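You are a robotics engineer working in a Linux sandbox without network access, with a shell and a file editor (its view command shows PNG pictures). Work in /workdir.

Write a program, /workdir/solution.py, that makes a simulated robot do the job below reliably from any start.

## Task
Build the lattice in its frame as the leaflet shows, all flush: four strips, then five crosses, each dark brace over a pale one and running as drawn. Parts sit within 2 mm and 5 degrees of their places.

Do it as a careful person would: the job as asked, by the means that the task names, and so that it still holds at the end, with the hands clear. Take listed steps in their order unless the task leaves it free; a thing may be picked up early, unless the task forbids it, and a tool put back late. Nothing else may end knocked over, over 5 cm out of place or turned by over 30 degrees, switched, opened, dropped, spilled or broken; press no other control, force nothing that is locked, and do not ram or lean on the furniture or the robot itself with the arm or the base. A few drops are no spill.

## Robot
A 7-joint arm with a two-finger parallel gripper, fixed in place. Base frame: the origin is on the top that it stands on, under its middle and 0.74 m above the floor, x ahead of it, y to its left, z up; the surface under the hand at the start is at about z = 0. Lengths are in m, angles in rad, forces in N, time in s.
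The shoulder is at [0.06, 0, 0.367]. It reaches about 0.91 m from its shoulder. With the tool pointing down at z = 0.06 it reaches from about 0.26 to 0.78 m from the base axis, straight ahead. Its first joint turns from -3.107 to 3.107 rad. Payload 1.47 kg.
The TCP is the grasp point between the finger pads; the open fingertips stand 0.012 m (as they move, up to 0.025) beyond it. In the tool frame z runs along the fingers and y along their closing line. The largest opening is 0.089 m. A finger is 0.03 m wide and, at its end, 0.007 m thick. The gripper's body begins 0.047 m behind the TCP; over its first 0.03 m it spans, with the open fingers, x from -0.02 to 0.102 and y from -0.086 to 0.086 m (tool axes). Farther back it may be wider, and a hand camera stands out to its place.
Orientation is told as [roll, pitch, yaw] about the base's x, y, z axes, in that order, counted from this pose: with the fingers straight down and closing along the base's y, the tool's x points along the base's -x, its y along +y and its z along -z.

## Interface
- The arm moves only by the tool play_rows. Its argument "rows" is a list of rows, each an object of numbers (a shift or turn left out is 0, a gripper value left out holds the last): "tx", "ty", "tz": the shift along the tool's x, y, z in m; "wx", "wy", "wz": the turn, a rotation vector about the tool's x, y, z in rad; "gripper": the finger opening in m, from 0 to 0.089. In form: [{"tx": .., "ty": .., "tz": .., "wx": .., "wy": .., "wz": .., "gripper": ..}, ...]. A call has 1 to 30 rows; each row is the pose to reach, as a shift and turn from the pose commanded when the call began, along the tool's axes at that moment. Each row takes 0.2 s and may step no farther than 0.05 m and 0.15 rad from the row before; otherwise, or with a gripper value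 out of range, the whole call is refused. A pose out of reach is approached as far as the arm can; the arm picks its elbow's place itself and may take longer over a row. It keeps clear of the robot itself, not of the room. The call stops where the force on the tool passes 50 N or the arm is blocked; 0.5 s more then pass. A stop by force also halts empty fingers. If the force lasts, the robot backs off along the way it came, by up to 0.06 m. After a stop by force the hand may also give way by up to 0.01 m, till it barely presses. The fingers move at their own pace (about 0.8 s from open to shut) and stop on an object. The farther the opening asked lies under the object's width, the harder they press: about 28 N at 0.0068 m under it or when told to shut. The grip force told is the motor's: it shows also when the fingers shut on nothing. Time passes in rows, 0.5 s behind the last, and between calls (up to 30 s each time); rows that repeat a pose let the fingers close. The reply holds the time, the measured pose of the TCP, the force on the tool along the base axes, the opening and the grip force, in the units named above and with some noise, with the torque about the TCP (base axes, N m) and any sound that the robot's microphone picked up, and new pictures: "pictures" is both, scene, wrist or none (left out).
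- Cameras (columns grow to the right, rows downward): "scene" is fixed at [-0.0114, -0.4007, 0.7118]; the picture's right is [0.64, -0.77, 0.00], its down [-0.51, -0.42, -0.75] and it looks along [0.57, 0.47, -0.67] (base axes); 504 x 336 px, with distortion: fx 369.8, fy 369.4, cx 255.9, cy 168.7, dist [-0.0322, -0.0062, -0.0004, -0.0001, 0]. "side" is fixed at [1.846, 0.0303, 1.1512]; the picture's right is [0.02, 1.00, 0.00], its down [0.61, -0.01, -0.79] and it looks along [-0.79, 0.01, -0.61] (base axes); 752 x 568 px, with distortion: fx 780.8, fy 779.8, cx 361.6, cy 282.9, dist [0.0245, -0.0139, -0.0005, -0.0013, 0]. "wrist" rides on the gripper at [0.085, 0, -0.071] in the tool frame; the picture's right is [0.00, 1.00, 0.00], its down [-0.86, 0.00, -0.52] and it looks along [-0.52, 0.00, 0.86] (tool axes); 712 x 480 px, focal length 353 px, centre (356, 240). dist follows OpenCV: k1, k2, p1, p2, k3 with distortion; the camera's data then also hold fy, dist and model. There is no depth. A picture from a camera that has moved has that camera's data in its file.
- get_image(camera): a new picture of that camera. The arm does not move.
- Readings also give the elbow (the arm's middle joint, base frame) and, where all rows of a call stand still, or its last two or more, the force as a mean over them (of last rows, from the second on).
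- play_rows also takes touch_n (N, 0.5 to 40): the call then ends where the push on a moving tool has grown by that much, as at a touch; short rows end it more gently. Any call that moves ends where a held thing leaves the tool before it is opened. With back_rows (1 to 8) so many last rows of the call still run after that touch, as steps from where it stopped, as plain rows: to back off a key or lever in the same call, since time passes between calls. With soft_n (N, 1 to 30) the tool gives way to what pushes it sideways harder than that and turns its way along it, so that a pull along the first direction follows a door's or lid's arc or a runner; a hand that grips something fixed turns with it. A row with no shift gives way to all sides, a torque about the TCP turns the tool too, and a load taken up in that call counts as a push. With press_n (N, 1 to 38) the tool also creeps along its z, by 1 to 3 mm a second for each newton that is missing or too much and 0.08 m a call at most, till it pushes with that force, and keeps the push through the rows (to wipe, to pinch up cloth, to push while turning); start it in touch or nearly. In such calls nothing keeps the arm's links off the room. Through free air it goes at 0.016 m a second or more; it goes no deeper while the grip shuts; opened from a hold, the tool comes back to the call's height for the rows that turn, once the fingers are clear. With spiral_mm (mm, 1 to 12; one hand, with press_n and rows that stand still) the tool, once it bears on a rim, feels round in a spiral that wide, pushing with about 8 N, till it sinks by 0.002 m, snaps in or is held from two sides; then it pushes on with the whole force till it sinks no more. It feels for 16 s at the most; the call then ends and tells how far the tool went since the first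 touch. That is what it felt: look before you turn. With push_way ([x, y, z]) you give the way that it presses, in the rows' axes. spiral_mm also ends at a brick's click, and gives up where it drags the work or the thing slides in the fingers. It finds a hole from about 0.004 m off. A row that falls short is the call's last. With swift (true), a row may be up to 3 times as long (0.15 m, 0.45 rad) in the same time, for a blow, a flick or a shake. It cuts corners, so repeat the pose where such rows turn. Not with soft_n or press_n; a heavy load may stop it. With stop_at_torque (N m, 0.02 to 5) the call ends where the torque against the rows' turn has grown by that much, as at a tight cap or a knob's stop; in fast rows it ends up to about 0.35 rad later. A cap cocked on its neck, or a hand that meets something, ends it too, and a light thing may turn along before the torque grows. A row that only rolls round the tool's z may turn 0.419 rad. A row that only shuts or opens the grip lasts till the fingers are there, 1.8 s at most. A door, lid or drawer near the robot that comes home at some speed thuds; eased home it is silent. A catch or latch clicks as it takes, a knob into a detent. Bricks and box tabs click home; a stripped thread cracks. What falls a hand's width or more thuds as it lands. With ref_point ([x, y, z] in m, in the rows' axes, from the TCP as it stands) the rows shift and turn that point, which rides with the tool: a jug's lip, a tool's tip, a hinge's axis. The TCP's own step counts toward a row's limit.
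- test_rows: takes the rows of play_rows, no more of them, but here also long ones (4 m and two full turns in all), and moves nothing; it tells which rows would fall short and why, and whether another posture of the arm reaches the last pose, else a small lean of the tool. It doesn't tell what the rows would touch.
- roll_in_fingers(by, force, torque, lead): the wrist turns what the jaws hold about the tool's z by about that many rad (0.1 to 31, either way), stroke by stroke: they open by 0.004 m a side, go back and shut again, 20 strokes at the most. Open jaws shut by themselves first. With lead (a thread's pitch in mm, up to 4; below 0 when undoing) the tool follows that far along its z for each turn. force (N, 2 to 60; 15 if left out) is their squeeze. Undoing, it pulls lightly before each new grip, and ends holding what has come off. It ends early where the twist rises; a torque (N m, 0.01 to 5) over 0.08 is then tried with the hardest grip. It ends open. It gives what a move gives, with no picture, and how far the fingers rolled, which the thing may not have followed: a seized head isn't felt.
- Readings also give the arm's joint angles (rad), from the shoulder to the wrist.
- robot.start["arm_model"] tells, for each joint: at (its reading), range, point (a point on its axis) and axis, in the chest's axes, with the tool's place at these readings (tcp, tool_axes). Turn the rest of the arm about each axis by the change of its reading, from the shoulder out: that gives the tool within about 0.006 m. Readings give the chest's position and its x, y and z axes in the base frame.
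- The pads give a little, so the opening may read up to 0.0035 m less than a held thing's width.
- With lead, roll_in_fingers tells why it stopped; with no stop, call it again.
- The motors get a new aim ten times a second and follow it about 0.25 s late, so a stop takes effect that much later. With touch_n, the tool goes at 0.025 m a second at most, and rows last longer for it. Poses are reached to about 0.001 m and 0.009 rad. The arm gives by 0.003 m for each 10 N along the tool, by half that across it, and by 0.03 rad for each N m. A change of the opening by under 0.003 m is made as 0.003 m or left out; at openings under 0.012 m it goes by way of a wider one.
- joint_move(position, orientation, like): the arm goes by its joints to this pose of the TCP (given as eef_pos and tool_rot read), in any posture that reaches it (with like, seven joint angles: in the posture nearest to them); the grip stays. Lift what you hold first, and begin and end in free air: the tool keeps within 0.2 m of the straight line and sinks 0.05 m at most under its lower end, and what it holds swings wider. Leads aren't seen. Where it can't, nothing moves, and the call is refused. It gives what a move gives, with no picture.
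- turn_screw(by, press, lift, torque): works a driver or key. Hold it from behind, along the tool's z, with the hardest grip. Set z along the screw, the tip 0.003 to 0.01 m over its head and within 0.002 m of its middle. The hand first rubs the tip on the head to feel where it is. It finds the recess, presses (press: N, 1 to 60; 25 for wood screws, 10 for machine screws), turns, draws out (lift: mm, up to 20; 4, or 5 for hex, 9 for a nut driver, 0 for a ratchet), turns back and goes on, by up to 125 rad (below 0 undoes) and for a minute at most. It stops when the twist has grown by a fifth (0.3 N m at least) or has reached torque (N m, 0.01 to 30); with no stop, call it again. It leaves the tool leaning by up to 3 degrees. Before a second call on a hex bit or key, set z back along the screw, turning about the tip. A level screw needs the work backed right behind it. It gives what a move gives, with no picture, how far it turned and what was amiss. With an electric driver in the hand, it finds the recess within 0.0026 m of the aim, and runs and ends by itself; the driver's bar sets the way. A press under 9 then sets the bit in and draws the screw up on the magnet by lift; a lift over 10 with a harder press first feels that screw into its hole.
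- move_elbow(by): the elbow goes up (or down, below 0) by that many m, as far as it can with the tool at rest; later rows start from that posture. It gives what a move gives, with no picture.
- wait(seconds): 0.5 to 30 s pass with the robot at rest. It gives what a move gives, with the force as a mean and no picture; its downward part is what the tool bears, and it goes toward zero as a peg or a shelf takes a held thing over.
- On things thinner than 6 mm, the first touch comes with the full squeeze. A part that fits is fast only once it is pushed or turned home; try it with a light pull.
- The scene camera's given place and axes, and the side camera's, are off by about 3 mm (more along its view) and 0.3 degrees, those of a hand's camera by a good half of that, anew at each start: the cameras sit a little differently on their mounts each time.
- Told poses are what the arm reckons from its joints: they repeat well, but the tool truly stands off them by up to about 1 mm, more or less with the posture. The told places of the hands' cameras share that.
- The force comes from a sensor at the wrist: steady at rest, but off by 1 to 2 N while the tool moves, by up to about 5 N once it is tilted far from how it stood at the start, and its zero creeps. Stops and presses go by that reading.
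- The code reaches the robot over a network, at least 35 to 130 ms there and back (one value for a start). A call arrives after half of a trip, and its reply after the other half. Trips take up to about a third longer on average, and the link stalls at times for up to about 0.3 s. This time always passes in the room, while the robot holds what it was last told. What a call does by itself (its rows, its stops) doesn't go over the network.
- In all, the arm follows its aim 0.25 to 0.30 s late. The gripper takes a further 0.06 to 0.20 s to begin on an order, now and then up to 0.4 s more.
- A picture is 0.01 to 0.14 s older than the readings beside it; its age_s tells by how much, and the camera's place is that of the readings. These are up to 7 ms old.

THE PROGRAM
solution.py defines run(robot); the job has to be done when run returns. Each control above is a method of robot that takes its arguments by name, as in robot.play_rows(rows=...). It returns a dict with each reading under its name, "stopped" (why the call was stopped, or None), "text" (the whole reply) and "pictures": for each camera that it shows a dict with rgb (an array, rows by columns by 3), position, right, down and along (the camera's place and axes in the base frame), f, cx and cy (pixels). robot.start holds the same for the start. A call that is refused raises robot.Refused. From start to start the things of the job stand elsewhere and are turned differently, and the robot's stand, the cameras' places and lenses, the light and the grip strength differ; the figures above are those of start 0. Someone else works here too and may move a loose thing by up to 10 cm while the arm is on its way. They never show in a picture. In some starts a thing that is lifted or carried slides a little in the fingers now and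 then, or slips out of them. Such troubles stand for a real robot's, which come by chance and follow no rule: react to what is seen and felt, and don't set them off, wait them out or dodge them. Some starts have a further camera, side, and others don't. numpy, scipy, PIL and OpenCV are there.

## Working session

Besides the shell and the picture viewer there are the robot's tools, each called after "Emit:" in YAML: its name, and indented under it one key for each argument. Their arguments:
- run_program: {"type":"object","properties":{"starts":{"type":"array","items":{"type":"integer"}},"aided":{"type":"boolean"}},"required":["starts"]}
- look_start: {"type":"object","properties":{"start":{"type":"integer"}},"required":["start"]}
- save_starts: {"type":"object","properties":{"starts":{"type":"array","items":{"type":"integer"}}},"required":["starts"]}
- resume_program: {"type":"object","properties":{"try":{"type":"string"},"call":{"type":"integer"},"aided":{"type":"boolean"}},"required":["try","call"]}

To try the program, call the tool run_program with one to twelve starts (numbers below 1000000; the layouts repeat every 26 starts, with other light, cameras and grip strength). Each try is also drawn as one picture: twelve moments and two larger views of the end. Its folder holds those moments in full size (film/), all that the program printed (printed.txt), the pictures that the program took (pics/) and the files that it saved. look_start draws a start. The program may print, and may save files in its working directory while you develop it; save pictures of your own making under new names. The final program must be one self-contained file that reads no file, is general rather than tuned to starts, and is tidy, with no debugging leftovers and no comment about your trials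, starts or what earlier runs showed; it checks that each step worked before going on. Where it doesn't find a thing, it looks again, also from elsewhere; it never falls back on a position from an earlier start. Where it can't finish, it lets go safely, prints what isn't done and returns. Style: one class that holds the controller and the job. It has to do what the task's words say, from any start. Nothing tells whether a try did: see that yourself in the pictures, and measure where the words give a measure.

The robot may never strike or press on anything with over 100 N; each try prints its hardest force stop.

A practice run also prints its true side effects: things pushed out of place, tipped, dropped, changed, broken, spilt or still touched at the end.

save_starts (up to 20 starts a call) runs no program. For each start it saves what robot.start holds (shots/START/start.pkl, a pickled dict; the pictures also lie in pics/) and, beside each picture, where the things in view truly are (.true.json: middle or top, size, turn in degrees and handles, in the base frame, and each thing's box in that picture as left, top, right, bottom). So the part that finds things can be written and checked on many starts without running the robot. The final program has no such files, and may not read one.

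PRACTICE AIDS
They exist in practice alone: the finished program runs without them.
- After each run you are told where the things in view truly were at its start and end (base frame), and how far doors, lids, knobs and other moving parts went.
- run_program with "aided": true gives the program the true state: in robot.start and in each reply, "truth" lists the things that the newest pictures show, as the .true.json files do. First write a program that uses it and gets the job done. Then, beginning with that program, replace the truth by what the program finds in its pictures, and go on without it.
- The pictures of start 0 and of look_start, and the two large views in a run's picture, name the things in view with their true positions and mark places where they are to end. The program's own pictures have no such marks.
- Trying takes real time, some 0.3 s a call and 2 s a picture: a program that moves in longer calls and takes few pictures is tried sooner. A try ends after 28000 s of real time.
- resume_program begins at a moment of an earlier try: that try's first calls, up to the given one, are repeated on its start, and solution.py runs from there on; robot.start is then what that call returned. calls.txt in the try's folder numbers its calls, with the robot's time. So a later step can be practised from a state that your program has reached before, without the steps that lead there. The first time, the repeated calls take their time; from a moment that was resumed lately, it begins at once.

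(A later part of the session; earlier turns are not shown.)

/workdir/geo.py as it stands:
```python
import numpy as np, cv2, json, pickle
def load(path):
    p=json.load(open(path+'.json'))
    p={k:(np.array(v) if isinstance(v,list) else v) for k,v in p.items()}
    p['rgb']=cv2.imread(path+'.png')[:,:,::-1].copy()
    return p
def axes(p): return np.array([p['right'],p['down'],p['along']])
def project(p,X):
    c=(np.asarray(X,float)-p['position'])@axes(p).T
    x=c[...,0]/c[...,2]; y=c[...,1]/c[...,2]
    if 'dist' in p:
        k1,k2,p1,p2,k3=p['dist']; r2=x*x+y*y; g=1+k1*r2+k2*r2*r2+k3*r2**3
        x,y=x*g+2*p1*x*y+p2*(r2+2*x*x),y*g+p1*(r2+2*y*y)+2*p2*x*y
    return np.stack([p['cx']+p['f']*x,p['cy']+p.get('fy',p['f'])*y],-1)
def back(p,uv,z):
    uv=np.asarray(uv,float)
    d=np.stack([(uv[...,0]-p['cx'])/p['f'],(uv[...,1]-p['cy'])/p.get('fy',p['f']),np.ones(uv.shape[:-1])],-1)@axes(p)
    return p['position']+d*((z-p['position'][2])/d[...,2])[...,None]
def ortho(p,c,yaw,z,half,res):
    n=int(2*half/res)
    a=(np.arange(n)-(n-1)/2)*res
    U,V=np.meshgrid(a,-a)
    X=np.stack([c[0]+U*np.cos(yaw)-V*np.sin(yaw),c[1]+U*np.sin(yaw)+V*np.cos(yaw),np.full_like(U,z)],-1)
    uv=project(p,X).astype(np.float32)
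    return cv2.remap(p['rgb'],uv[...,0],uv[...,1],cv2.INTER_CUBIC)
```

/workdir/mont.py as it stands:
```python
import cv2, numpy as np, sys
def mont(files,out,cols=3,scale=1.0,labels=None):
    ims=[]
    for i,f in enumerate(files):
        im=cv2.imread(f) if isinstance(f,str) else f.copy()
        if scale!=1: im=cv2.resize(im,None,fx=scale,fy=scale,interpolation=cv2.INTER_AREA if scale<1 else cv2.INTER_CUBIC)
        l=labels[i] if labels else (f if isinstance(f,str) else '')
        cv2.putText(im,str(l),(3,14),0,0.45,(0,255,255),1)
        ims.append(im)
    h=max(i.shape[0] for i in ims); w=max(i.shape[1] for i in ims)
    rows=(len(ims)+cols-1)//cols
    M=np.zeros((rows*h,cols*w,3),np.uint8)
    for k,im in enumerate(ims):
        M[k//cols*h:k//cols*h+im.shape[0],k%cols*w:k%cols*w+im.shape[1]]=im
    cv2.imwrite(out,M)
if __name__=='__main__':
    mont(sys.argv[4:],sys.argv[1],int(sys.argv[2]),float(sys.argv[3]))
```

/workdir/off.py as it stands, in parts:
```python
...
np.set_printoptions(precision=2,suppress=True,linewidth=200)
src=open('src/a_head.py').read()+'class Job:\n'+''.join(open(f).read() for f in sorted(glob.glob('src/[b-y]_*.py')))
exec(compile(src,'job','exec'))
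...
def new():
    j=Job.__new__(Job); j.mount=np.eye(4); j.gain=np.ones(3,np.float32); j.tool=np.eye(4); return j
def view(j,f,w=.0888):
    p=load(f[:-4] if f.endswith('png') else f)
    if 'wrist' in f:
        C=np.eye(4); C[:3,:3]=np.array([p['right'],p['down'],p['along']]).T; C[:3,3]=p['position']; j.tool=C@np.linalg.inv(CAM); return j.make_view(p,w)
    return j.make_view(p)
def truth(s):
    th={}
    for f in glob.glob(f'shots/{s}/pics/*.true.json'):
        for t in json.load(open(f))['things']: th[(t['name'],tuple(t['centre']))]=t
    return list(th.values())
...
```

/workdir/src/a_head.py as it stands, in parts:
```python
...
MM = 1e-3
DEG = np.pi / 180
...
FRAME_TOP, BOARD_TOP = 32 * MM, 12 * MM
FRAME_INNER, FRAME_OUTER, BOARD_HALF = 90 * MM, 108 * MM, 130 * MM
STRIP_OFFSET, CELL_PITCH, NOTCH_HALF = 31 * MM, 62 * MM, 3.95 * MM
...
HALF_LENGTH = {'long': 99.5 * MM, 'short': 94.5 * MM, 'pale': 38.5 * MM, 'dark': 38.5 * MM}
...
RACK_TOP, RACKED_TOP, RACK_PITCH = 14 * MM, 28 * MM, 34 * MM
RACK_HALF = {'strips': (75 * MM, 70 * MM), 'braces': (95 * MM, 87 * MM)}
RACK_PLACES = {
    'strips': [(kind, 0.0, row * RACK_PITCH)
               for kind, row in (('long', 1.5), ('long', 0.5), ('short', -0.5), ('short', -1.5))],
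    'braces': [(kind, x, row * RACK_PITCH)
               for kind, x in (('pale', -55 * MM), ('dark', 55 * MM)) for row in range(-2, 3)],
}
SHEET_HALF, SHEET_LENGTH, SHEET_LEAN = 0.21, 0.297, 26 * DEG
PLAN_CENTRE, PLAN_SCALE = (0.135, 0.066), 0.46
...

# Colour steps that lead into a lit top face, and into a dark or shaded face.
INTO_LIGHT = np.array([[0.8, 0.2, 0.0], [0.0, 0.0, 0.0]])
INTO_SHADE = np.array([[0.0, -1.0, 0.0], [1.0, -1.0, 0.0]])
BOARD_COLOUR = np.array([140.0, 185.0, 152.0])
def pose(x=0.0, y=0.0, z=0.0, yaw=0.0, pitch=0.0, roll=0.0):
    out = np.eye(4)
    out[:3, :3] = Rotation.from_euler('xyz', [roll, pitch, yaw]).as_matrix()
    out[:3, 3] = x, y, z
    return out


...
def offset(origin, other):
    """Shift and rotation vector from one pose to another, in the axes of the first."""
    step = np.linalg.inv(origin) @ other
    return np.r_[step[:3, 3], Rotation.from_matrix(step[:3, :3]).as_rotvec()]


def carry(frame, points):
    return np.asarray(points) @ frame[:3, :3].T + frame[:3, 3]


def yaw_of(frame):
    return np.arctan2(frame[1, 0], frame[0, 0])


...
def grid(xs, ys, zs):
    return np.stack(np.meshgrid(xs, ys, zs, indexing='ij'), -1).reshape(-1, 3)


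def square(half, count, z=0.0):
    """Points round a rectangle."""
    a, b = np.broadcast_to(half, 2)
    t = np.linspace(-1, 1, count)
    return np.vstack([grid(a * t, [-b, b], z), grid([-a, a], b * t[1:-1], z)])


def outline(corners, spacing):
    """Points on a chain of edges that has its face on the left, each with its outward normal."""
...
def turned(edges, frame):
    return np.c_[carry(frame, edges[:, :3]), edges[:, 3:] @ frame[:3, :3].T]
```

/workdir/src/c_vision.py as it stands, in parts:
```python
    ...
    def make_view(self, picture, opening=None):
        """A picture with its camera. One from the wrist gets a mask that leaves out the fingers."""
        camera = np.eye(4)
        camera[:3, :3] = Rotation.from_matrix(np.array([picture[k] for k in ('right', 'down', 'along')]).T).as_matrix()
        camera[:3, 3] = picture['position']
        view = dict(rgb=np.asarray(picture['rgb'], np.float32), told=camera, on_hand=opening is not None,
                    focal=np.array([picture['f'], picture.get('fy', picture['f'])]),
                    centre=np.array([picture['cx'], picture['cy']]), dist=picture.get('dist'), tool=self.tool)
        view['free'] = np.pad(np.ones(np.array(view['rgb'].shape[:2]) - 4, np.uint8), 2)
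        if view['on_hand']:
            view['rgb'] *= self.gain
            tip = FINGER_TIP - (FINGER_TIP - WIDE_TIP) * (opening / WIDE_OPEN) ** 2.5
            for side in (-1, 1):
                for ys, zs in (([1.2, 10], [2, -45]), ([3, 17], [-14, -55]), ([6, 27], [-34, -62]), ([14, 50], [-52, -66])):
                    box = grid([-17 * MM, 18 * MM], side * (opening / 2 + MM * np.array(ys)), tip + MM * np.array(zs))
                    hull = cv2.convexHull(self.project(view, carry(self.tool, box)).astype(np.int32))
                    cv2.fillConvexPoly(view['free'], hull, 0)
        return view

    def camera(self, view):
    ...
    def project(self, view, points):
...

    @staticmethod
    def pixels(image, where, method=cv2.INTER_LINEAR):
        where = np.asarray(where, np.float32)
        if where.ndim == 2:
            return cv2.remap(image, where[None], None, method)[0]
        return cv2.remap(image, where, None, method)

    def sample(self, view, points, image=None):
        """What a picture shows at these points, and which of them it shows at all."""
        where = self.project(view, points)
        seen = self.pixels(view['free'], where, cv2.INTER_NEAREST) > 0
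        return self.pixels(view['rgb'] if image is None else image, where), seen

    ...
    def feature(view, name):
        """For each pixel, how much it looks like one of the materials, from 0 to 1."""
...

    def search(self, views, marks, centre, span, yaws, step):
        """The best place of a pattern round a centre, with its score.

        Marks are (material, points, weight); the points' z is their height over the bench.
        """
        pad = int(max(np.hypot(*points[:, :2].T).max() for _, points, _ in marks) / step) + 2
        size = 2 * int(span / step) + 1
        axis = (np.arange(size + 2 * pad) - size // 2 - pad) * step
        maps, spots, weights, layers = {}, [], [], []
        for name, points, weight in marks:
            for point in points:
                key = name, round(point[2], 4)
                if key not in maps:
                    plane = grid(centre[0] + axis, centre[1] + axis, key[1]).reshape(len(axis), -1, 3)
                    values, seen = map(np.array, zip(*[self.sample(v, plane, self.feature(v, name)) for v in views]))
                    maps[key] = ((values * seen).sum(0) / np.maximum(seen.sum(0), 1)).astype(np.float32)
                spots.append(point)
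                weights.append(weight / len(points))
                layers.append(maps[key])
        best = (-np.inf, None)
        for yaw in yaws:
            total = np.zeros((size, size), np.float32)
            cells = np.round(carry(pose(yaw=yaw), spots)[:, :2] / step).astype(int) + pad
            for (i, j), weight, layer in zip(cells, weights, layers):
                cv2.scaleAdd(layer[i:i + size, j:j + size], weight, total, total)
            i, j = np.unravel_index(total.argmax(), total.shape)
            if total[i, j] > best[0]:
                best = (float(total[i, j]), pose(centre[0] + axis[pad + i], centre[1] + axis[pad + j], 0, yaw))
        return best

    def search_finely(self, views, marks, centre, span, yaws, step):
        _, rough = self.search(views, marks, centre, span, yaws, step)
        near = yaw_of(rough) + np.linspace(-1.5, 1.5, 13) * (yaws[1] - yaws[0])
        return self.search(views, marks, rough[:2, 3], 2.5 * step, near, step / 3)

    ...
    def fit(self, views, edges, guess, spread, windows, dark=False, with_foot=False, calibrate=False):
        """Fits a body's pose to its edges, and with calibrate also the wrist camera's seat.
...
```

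View /workdir/v/a.png

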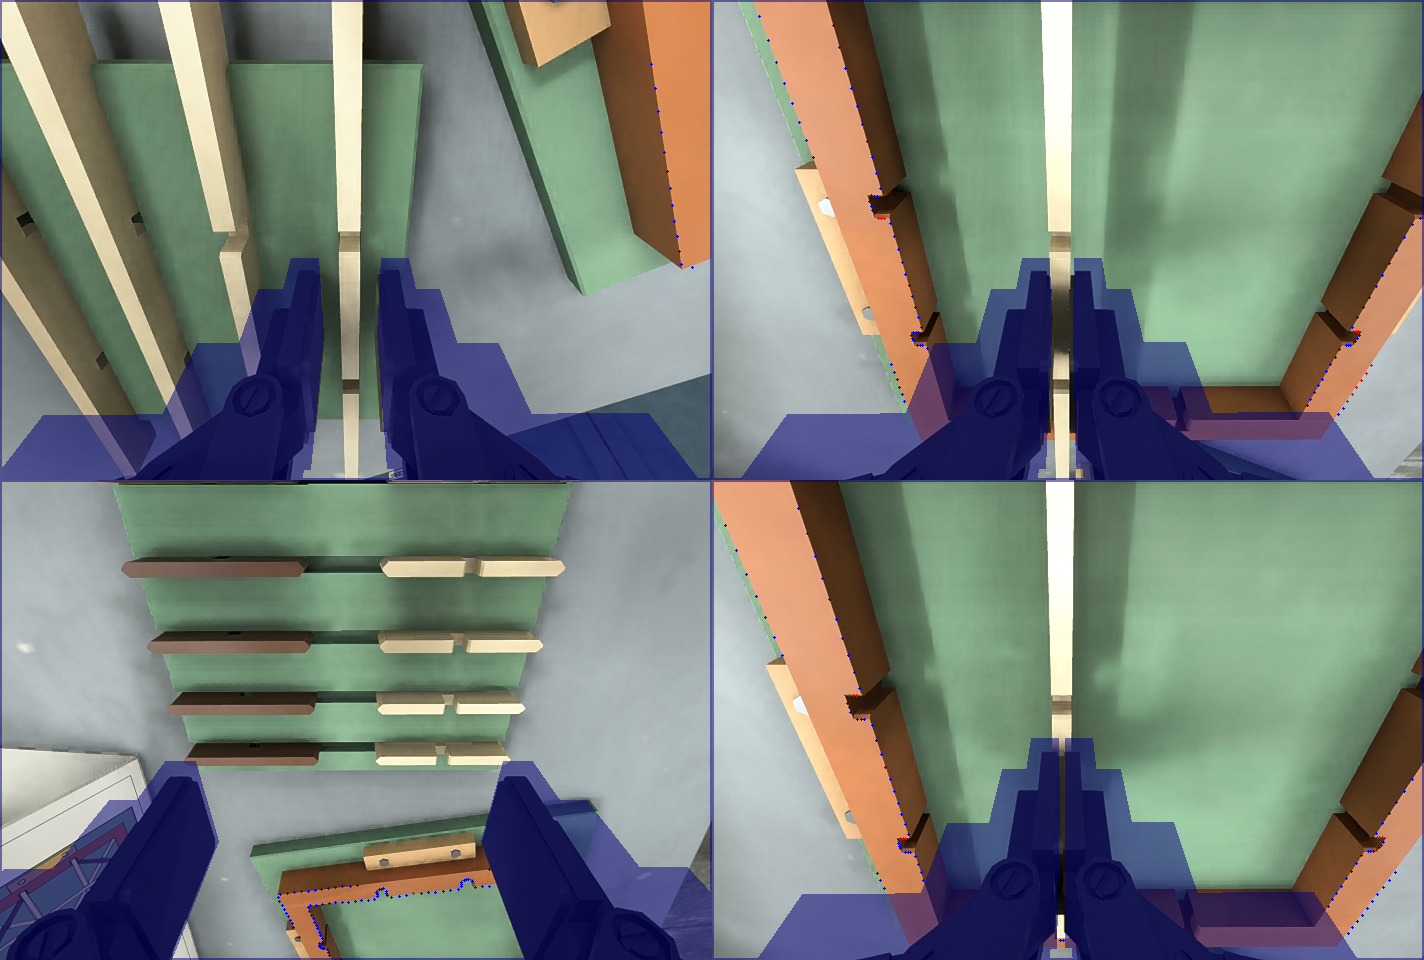

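```bash
cd /workdir && python3 - <<'E'
s=open('src/c_vision.py').read()
a=s.index("            for side in (-1, 1):\n                for ys"); b=s.index("        return view\n")
s=s[:a]+'''            for side in (-1, 1):
                for piece in FINGER_SHAPE:
                    corners = [(x, side * (opening / 2 + y * MM), tip + z * MM) for y, z in piece for x in (-0.017, 0.017)]
                    hull = cv2.convexHull(self.project(view, carry(self.tool, corners)).astype(np.int32))
                    cv2.fillConvexPoly(view['free'], hull, 0)
'''+s[b:]
a=s.index("    @staticmethod\n    def frame_edges"); b=s.index("    @staticmethod\n    def part_edges")
s=s[:a]+'''    @staticmethod
    def frame_edges():
        """The frame's upper edges, but for the slots and the stretches beside the cleats."""
        inner = [(FRAME_INNER, y) for y in (FRAME_INNER, 35 * MM, 27 * MM, -27 * MM, -35 * MM, -FRAME_INNER)]
        outer = [(FRAME_OUTER, y) for y in (-FRAME_OUTER, -45 * MM, 45 * MM, FRAME_OUTER)]
        ends = inner + outer
        side = np.vstack([outline(ends[k:k + 2], 4 * MM) for k in range(0, len(ends), 2)])
        return np.vstack([turned(side, pose(yaw=k * np.pi / 2)) for k in range(4)])

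'''+s[b:]
open('src/c_vision.py','w').write(s)
s=open('src/a_head.py').read()
s=s.replace("\n# Colour steps","""FINGER_SHAPE = (((1.2, 1.5), (9, 1.5), (9, -45), (1.2, -45)), ((3, -15), (15.5, -15), (15.5, -50), (3, -50)),
                ((5, -40), (15, -40), (36, -64), (12, -66)))  # mm out from the pad, mm beyond the tip

# Colour steps""")
open('src/a_head.py','w').write(s)
E
cat > o2.py <<'E'
from off import *
LE={1:(0.367,0.358,37),2:(0.300,0.317,49),3:(0.286,0.290,51),4:(0.347,-0.230,117),7:(0.316,0.224,46),13:(0.337,0.387,44)}
ims=[]
for s in LE:
    j=new(); t=time.time()
    V0=[view(j,f'runs/008_start{s}/pics/000_{c}') for c in('scene','wrist')]
    marks=[('warm',square(.099,12,FRAME_TOP),1),('warm',square(.06,6,FRAME_TOP),-.6),('warm',square(.12,8,FRAME_TOP),-.4)]
    sc,F=j.search_finely(V0,marks,(.4,0),.6,np.arange(0,90,3)*DEG,6*MM); print(s,round(sc,2),F[:2,3]*1e3,yaw_of(F)/DEG,time.time()-t)
    V=[view(j,f) for f in sorted(glob.glob(f'runs/008_start{s}/pics/*wrist.png'))[1:]]
    sc,F=j.search_finely(V[:4],marks,F[:2,3],.04,yaw_of(F)+np.arange(-8,9,2)*DEG,3*MM); print(s,round(sc,2),F[:2,3]*1e3,yaw_of(F)/DEG,time.time()-t)
    F=F@pose(z=FRAME_TOP)
    F,sh=j.fit(V,j.frame_edges(),F,[3e-3,3e-3,0,0,0,.02],[10,7,4,2,2],calibrate=True); print('  ',F[:2,3]*1e3,yaw_of(F)/DEG,round(sh,2),j.dbg[3][6:7],j.dbg[3][7:]*1e3,np.median(abs(j.dbg[2])),time.time()-t)
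    x,y,a=LE[s]; L=pose(x,y,0,a*DEG)@pose(0,-.0965,0,0,0,90*DEG-SHEET_LEAN)
    G=grid(np.arange(-.23,.23,.001),np.arange(.17,-.02,-.001),0).reshape(460,-1,3).transpose(1,0,2)
    for v in V[:4]:
        c,seen=j.sample(v,carry(L,G))
        if seen[100:,330:430].mean()>.5: ims.append(np.clip(c*(.3+.7*seen[...,None]),0,255).astype(np.uint8)[:,:,::-1].copy())
mont(ims,'v/a.png',3)
E
python3 o2.py
```

```text
1 0.76 [498. 102.] 45.00000000000001 0.05849313735961914
1 0.77 [491. 103.] 45.00000000000001 0.24637818336486816
   [490.49 102.05] 44.827250919692794 0.94 [0.2] [ 0.33 -0.58  0.75 -3.83 -0.96  3.  ] 0.17139611683921507 0.45551013946533203
2 0.78 [496. 100.] 45.00000000000001 0.055513858795166016
2 0.82 [494. 104.] 45.00000000000001 0.20061230659484863
   [491.91 102.03] 45.100793440195915 0.96 [0.19] [-1.02  1.68  1.39  0.2   2.07 -1.24] 0.13447714820257298 0.39986371994018555
3 0.75 [496. 104.] 43.5 0.050141334533691406
3 0.83 [491. 101.] 45.00000000000001 0.18651938438415527
   [491.06 102.48] 45.20847513510536 0.98 [0.38] [-1.08  0.89  0.66  0.68  1.2   1.18] 0.11761790819631412 0.36914610862731934
4 0.82 [494.  26.] 45.00000000000001 0.046631574630737305
4 0.83 [498.  36.] 45.00000000000001 0.1753368377685547
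   [498.25  31.3 ] 45.25549716035322 0.97 [0.26] [-0.3  -0.21  0.12 -3.36  6.99 -1.5 ] 0.1102107874478222 0.35280466079711914
7 0.79 [522.  62.] 45.00000000000001 0.04508829116821289
7 0.79 [524.  68.] 45.00000000000001 0.1766338348388672
   [527.25  67.28] 45.04342874379583 0.99 [0.37] [-0.31 -0.48  1.98  1.26  1.71 -1.11] 0.12466920260713615 0.37041640281677246
13 0.82 [486.  98.] 45.00000000000001 0.04986286163330078
13 0.86 [494. 103.] 45.00000000000001 0.18590164184570312
   [492.05 101.53] 44.81352426742243 0.96 [0.34] [-0.39  2.96  0.96  2.89  0.12  0.83] 0.13814178512950775 0.40990376472473145
```

View /workdir/v/a.png

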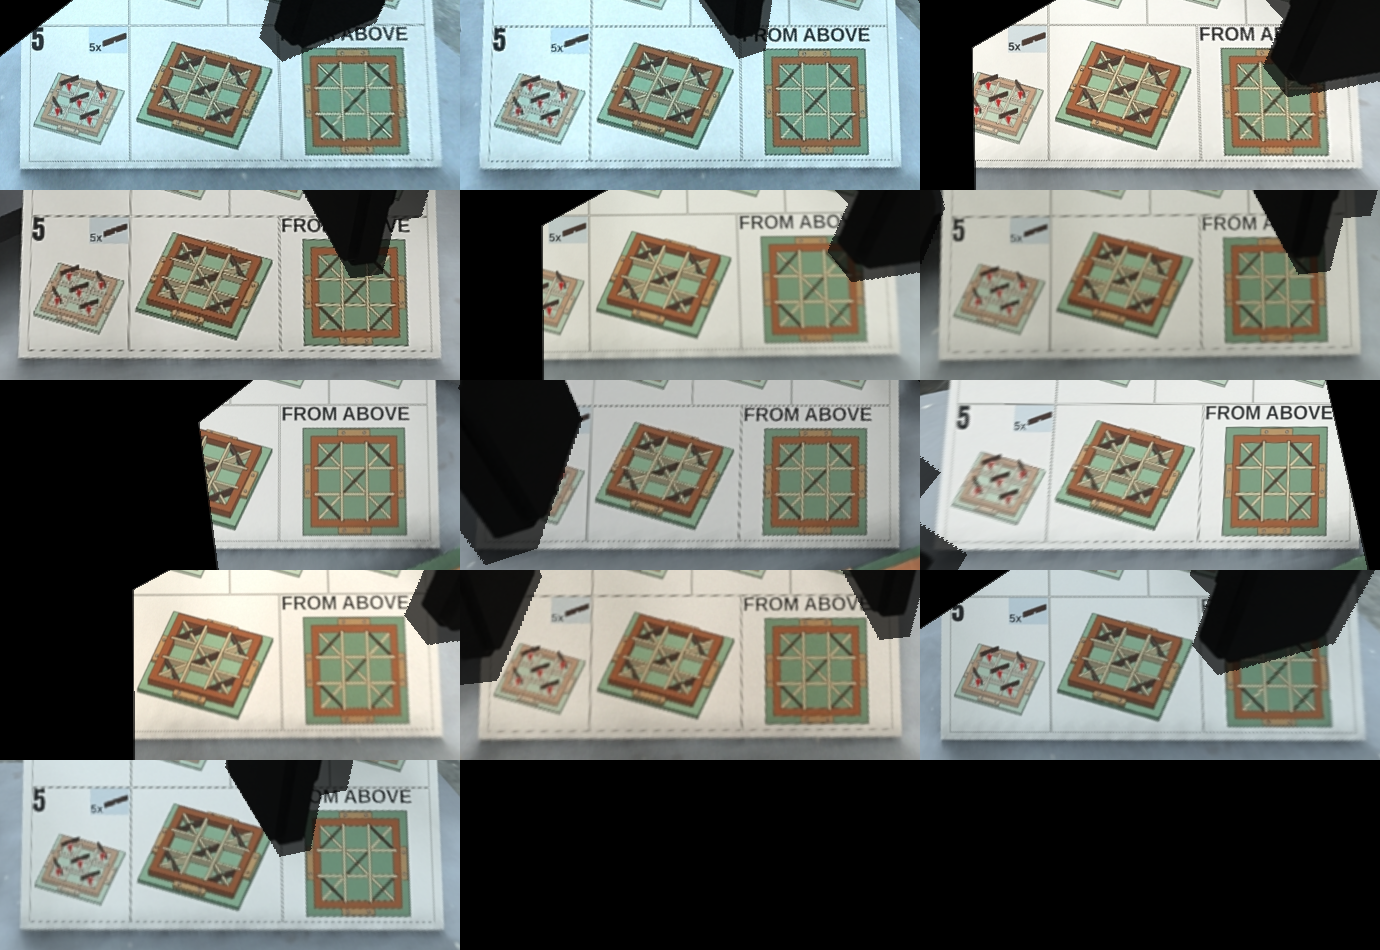

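```bash
cd /workdir && sed -i 's/^PLAN_CENTRE, PLAN_SCALE = .*/PLAN_CENTRE, PLAN_SCALE = (0.1255, 0.0685), 0.404/' src/a_head.py && python3 - <<'E'
s=open('src/c_vision.py').read()
s=s.replace("def search(self, views, marks, centre, span, yaws, step):","def search(self, views, marks, centre, span, yaws, step, plane=np.eye(4)):")
s=s.replace("Marks are (material, points, weight); the points' z is their height over the bench.","Marks are (material, points, weight); the points' z is their height over the plane.")
s=s.replace("""                    plane = grid(centre[0] + axis, centre[1] + axis, key[1]).reshape(len(axis), -1, 3)
                    values, seen = map(np.array, zip(*[self.sample(v, plane, self.feature(v, name)) for v in views]))""",
"""                    layer = carry(plane, grid(centre[0] + axis, centre[1] + axis, key[1])).reshape(len(axis), -1, 3)
                    values, seen = map(np.array, zip(*[self.sample(v, layer, self.feature(v, name)) for v in views]))""")
open('src/c_vision.py','w').write(s)
E
cat > src/d_survey.py <<'E'
    # ------------------------------------------------------------------ finding the things

    def find_frame(self, views, centre, span):
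        marks = [('warm', square(99 * MM, 12, FRAME_TOP), 1), ('warm', square(60 * MM, 6, FRAME_TOP), -0.6),
                 ('warm', square(120 * MM, 8, FRAME_TOP), -0.4)]
        score, frame = self.search_finely(views, marks, centre, span, np.arange(0, 90, 3) * DEG, 4 * MM)
        return frame @ pose(z=FRAME_TOP) if score > 0.5 else None

    def calibrate(self, views):
        """Fits the frame and the camera's seat together, and balances the colours on the board."""
        self.frame, share = self.fit(views, self.frame_edges(), self.frame, [3 * MM, 3 * MM, 0, 0, 0, 0.02],
                                     (10, 7, 4, 2, 2), calibrate=True)
        board = carry(self.frame, square(45 * MM, 7, BOARD_TOP - FRAME_TOP))
        gains = []
        for view in views:
            colours, seen = self.sample(view, board)
            if seen.sum() > 5:
                gains.append((BOARD_COLOUR / np.median(colours[seen], axis=0)).astype(np.float32))
                view['rgb'] *= gains[-1]
        self.gain = self.gain * np.median(gains, axis=0)
        print('calibration', round(share, 2), offset(np.eye(4), self.mount) * 1e3, self.gain)  #D
        return share > 0.7

    def brightness(self, views, points):
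        colours, seen = map(np.concatenate, zip(*[self.sample(view, points) for view in views]))
        return colours[seen, 0].mean() if seen.any() else np.nan

    def align_frame(self, views):
        """Turns the frame's x toward the deep slots, which take the long strips, and rightward on the leaflet."""
        backs = grid([-97.5 * MM, 97.5 * MM], [-STRIP_OFFSET, STRIP_OFFSET], 0)
        turns = [self.frame @ pose(yaw=k * np.pi / 2) for k in range(4)]
        shade = [self.brightness(views, carry(turn, backs)) for turn in turns]
        print('slots', np.round(shade))  #D
        self.frame = max(turns[int(shade[1] < shade[0])::2], key=lambda turn: turn[:3, 0] @ self.leaflet[:3, 0])

    @staticmethod
    def plan_marks():
        ring, cells = 99 * MM * PLAN_SCALE, CELL_PITCH * PLAN_SCALE
        inside = np.array([(cells, 0, 0), (-cells, 0, 0), (0, cells, 0), (0, -cells, 0)])
        return [('orange', square(ring, 5), 1), ('orange', inside, -0.5), ('green', inside, 0.3),
                ('orange', square(1.5 * ring, 7), -0.5)]

    def find_leaflet(self, views):
        """The leaflet's pose in the middle of its lower edge, with y pointing away from the reader."""
        sheet = pose(roll=np.pi / 2 - SHEET_LEAN)
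        marks = [(name, carry(sheet, points + [*PLAN_CENTRE, 0]), weight) for name, points, weight in self.plan_marks()]
        heights = PLAN_CENTRE[1] + 99 * MM * PLAN_SCALE * np.array([-1.5, -0.5, 0.5, 1.5])
        margin = np.vstack([grid(np.linspace(-0.195, 0.195, 14), heights[0], 0), grid([-0.203, 0.195], heights, 0)])
        beside = grid([-0.225, 0.225], heights, 0)
        marks += [('paper', carry(sheet, margin), 0.6), ('paper', carry(sheet, beside), -0.3)]
        score, leaflet = self.search_finely(views, marks, self.frame[:2, 3], 0.42, np.arange(0, 360, 3) * DEG, 4.5 * MM)
        print('leaflet', round(score, 2), (leaflet @ pose(y=0.0965))[:2, 3], yaw_of(leaflet) / DEG)  #D
        return leaflet if score > 0.9 else None

    def read_plan(self, views):
        """The five crosses of the drawing from above: each cell's middle and the way its dark brace runs."""
        sheet = self.leaflet @ pose(roll=np.pi / 2 - SHEET_LEAN)
        cells = grid([-CELL_PITCH, 0, CELL_PITCH], [-CELL_PITCH, 0, CELL_PITCH], 0)
        arm = grid(np.r_[-26:-7:3, 8:27:3] * MM, 0, 0)
        contrasts = []
        for view in views:
            if not self.sample(view, carry(sheet, square(0.04, 7) + [*PLAN_CENTRE, 0]))[1].all():
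                continue
            marks = [('warm', square(half * MM * PLAN_SCALE, 10), weight)
                     for half, weight in ((94, 0.5), (104, 0.5), (84, -0.5), (114, -0.5))]
            score, drawing = self.search([view], marks, PLAN_CENTRE, 10 * MM, np.arange(-3, 4) * DEG, 0.5 * MM, sheet)
            shade = np.array([[min(self.sample(view, carry(sheet @ drawing, PLAN_SCALE * carry(
                pose(*cell, yaw=way) @ pose(y=aside), arm)))[0].mean() for aside in (-2 * MM, 0, 2 * MM))
                for way in (np.pi / 4, -np.pi / 4)] for cell in cells])
            print('plan', round(score, 2), np.round(shade[:, 1] - shade[:, 0]))  #D
            if score > 0.2:
                contrasts.append(shade[:, 1] - shade[:, 0])
        if not contrasts:
            return None
        contrast = np.mean(contrasts, axis=0)
        order = np.argsort(-abs(contrast))
        if abs(contrast[order[4]]) < max(15, 2 * abs(contrast[order[5]])):
            return None
        return [(cells[k], np.sign(contrast[k]) * np.pi / 4) for k in sorted(order[:5])]

    def find_rack(self, views, name, centre, span, yaws):
        half = np.array(RACK_HALF[name])
        places = [place for place in RACK_PLACES[name] if (name, place) not in self.taken]
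        rows = np.unique([y for _, _, y in RACK_PLACES[name]])
        lands = grid(np.linspace(-0.9, 0.9, 7) * half[0], np.r_[rows[0] - 0.013, rows[1:] - RACK_PITCH / 2, rows[-1] + 0.013], RACK_TOP)
        marks = [('green', lands, 1), ('green', square(half + 10 * MM, 9, RACK_TOP), -1)]
        for kind, x, y in places:
            material = 'dark' if kind == 'dark' else 'pale'
            top = grid(x + np.linspace(-1, 1, 8) * (HALF_LENGTH[kind] - 3 * MM), y, RACKED_TOP)
            ends = grid(x + np.array([-1, 1]) * (HALF_LENGTH[kind] + 4 * MM), y, RACKED_TOP)
            around = np.vstack([top[1::2] + [0, 9 * MM, 0], top[::2] - [0, 9 * MM, 0], ends, ends])
            marks += [(material, top, 1 / len(places)), (material, around, -1 / len(places))]
        score, rack = self.search_finely(views, marks, centre, span, yaws, 3 * MM)
        print('rack', name, round(score, 2), rack[:2, 3], round(yaw_of(rack) / DEG - 90, 1))  #D
        return rack if score > 0.8 else None

    def find_racks(self, views):
        for name in RACK_PLACES:
            if name not in self.racks:
                rack = self.find_rack(views, name, self.frame[:2, 3], 0.42, np.arange(0, 360, 3) * DEG)
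                if rack is not None:
                    self.racks[name] = self.notched_side(views, rack) if name == 'strips' else rack

    def notched_side(self, views, rack):
        """The strip rack's pose, turned so that the strips with their notches up are the long ones."""
        def notch_depth(turn):
            spots = [grid([-x, x], [0.5 * RACK_PITCH, 1.5 * RACK_PITCH], RACKED_TOP) for x in (STRIP_OFFSET, 0.05)]
            return self.brightness(views, carry(turn, spots[1])) - self.brightness(views, carry(turn, spots[0]))
        print('notches', notch_depth(rack), notch_depth(rack @ pose(yaw=np.pi)))  #D
        return max([rack, rack @ pose(yaw=np.pi)], key=notch_depth)

E
cat > o3.py <<'E'
from off import *
LE={1:(0.367,0.358,37),2:(0.300,0.317,49),3:(0.286,0.290,51),4:(0.347,-0.230,117),7:(0.316,0.224,46),13:(0.337,0.387,44)}
for s in LE:
    print('==',s,LE[s],[(t['name'],t['centre'][:2],t['yaw']) for t in truth(s) if 'rack' in t['name']])
    j=new(); t=time.time(); j.racks={}; j.taken=set()
    V0=[view(j,f'runs/008_start{s}/pics/000_{c}') for c in('scene','wrist')]
    j.frame=j.find_frame(V0,(.3,0),.7)
    V=[view(j,f) for f in sorted(glob.glob(f'runs/008_start{s}/pics/*wrist.png'))[1:]]
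    j.frame=j.find_frame(V[:4],j.frame[:2,3],.04); j.calibrate(V)
    np.set_printoptions(precision=3)
    j.leaflet=j.find_leaflet(V[:4]); j.align_frame(V); p=j.read_plan(V); print(yaw_of(j.frame)/DEG,p and [int(a/DEG) for c,a in p]); j.find_racks(V[:4]); print(time.time()-t)
E
python3 o3.py
```

```text
== 1 (0.367, 0.358, 37) [('strip rack', [0.308, -0.124], 8.0)]
calibration 0.94 [ 0.33 -0.58  0.75 -3.83 -0.95  3.  ] [1.18 1.04 0.94]
leaflet 1.74 [0.367 0.357] 37.5
slots [ 51. 210.  51. 210.]
plan 0.47 [-80.   0.  46.  -2.  82.  -1.  23.   1. -89.]
plan 0.55 [-82.   0.  45.   1.  75.   0.  44.  -1. -97.]
44.827605090112684 [-45, 45, 45, 45, -45]
rack strips 1.82 [ 0.306 -0.125] -171.8
notches 128.32834 -2.7003174
rack braces 1.72 [0.698 0.264] 60.8
1.6211278438568115
== 2 (0.3, 0.317, 49) [('strip rack', [0.326, -0.153], 32.0)]
calibration 0.96 [-1.021  1.676  1.388  0.199  2.079 -1.251] [0.966 1.002 0.993]
leaflet 1.6 [0.299 0.318] 48.0
slots [ 55. 205.  55. 205.]
45.10128278401216 None
rack strips 1.73 [ 0.326 -0.153] -148.5
notches 136.04323 0.6262207
rack braces 1.61 [0.698 0.219] 39.0
1.5898537635803223
== 3 (0.286, 0.29, 51) [('strip rack', [0.352, -0.169], 79.0)]
calibration 0.98 [-1.079  0.887  0.662  0.684  1.196  1.184] [1.049 1.078 1.1  ]
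leaflet 1.61 [0.283 0.293] 50.25000000000001
slots [ 60. 207.  60. 207.]
45.208473920548755 None
rack strips 1.57 [ 0.354 -0.17 ] -101.3
notches 135.42325 1.0125732
rack braces 1.71 [0.68  0.299] 13.5
1.5631489753723145
== 4 (0.347, -0.23, 117) [('brace rack', [0.367, 0.304], 129.0)]
calibration 0.97 [-0.3   -0.208  0.125 -3.356  6.989 -1.506] [1.08  1.098 1.068]
leaflet 1.77 [ 0.346 -0.232] 117.0
slots [204.  51. 204.  51.]
plan 0.51 [-61.  -0.  53.   0.  61.  -0.  46.   0. -93.]
plan 0.5 [-60.  -0.  77.   0.  75.  -0.  69.   0. -68.]
plan 0.49 [-16.  -0.  75.   0.  47.  -0.  29.   0. -88.]
135.25556638120273 [-45, 45, 45, 45, -45]
rack strips 1.52 [ 0.715 -0.149] -48.7
notches 111.32105 -0.16299438
rack braces 1.47 [0.365 0.301] -230.2
1.6359989643096924
== 7 (0.316, 0.224, 46) [('brace rack', [0.699, 0.268], 60.0)]
calibration 0.99 [-0.312 -0.482  1.979  1.261  1.707 -1.101] [0.972 1.04  1.064]
leaflet 1.72 [0.316 0.226] 45.75000000000001
slots [ 59. 208.  59. 208.]
plan 0.44 [-63.  -1.  50.   0.  53.  -0.  32.  -0. -74.]
plan 0.47 [-60.   0.  49.  -0.  59.   0.  44.  -0. -80.]
plan 0.61 [-82.   0.  52.   1.  58.  -0.  61.   1. -61.]
45.04294782740354 [-45, 45, 45, 45, -45]
rack strips 1.89 [ 0.345 -0.089] -103.5
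notches 128.18729 0.07594299
rack braces 1.66 [0.698 0.267] 60.0
1.5884268283843994
== 13 (0.337, 0.387, 44) []
calibration 0.96 [-0.392  2.959  0.961  2.886  0.116  0.83 ] [1.205 1.162 1.105]
leaflet 1.74 [0.339 0.386] 43.5
slots [ 58. 208.  58. 208.]
plan 0.53 [-84.   0.  43.   0.  46.   0.  64.   0. -75.]
44.81350254863323 [-45, 45, 45, 45, -45]
rack strips 1.78 [ 0.278 -0.021] -138.8
notches 144.13391 1.0596466
rack braces 1.71 [0.711 0.206] 44.2
1.6317760944366455
```

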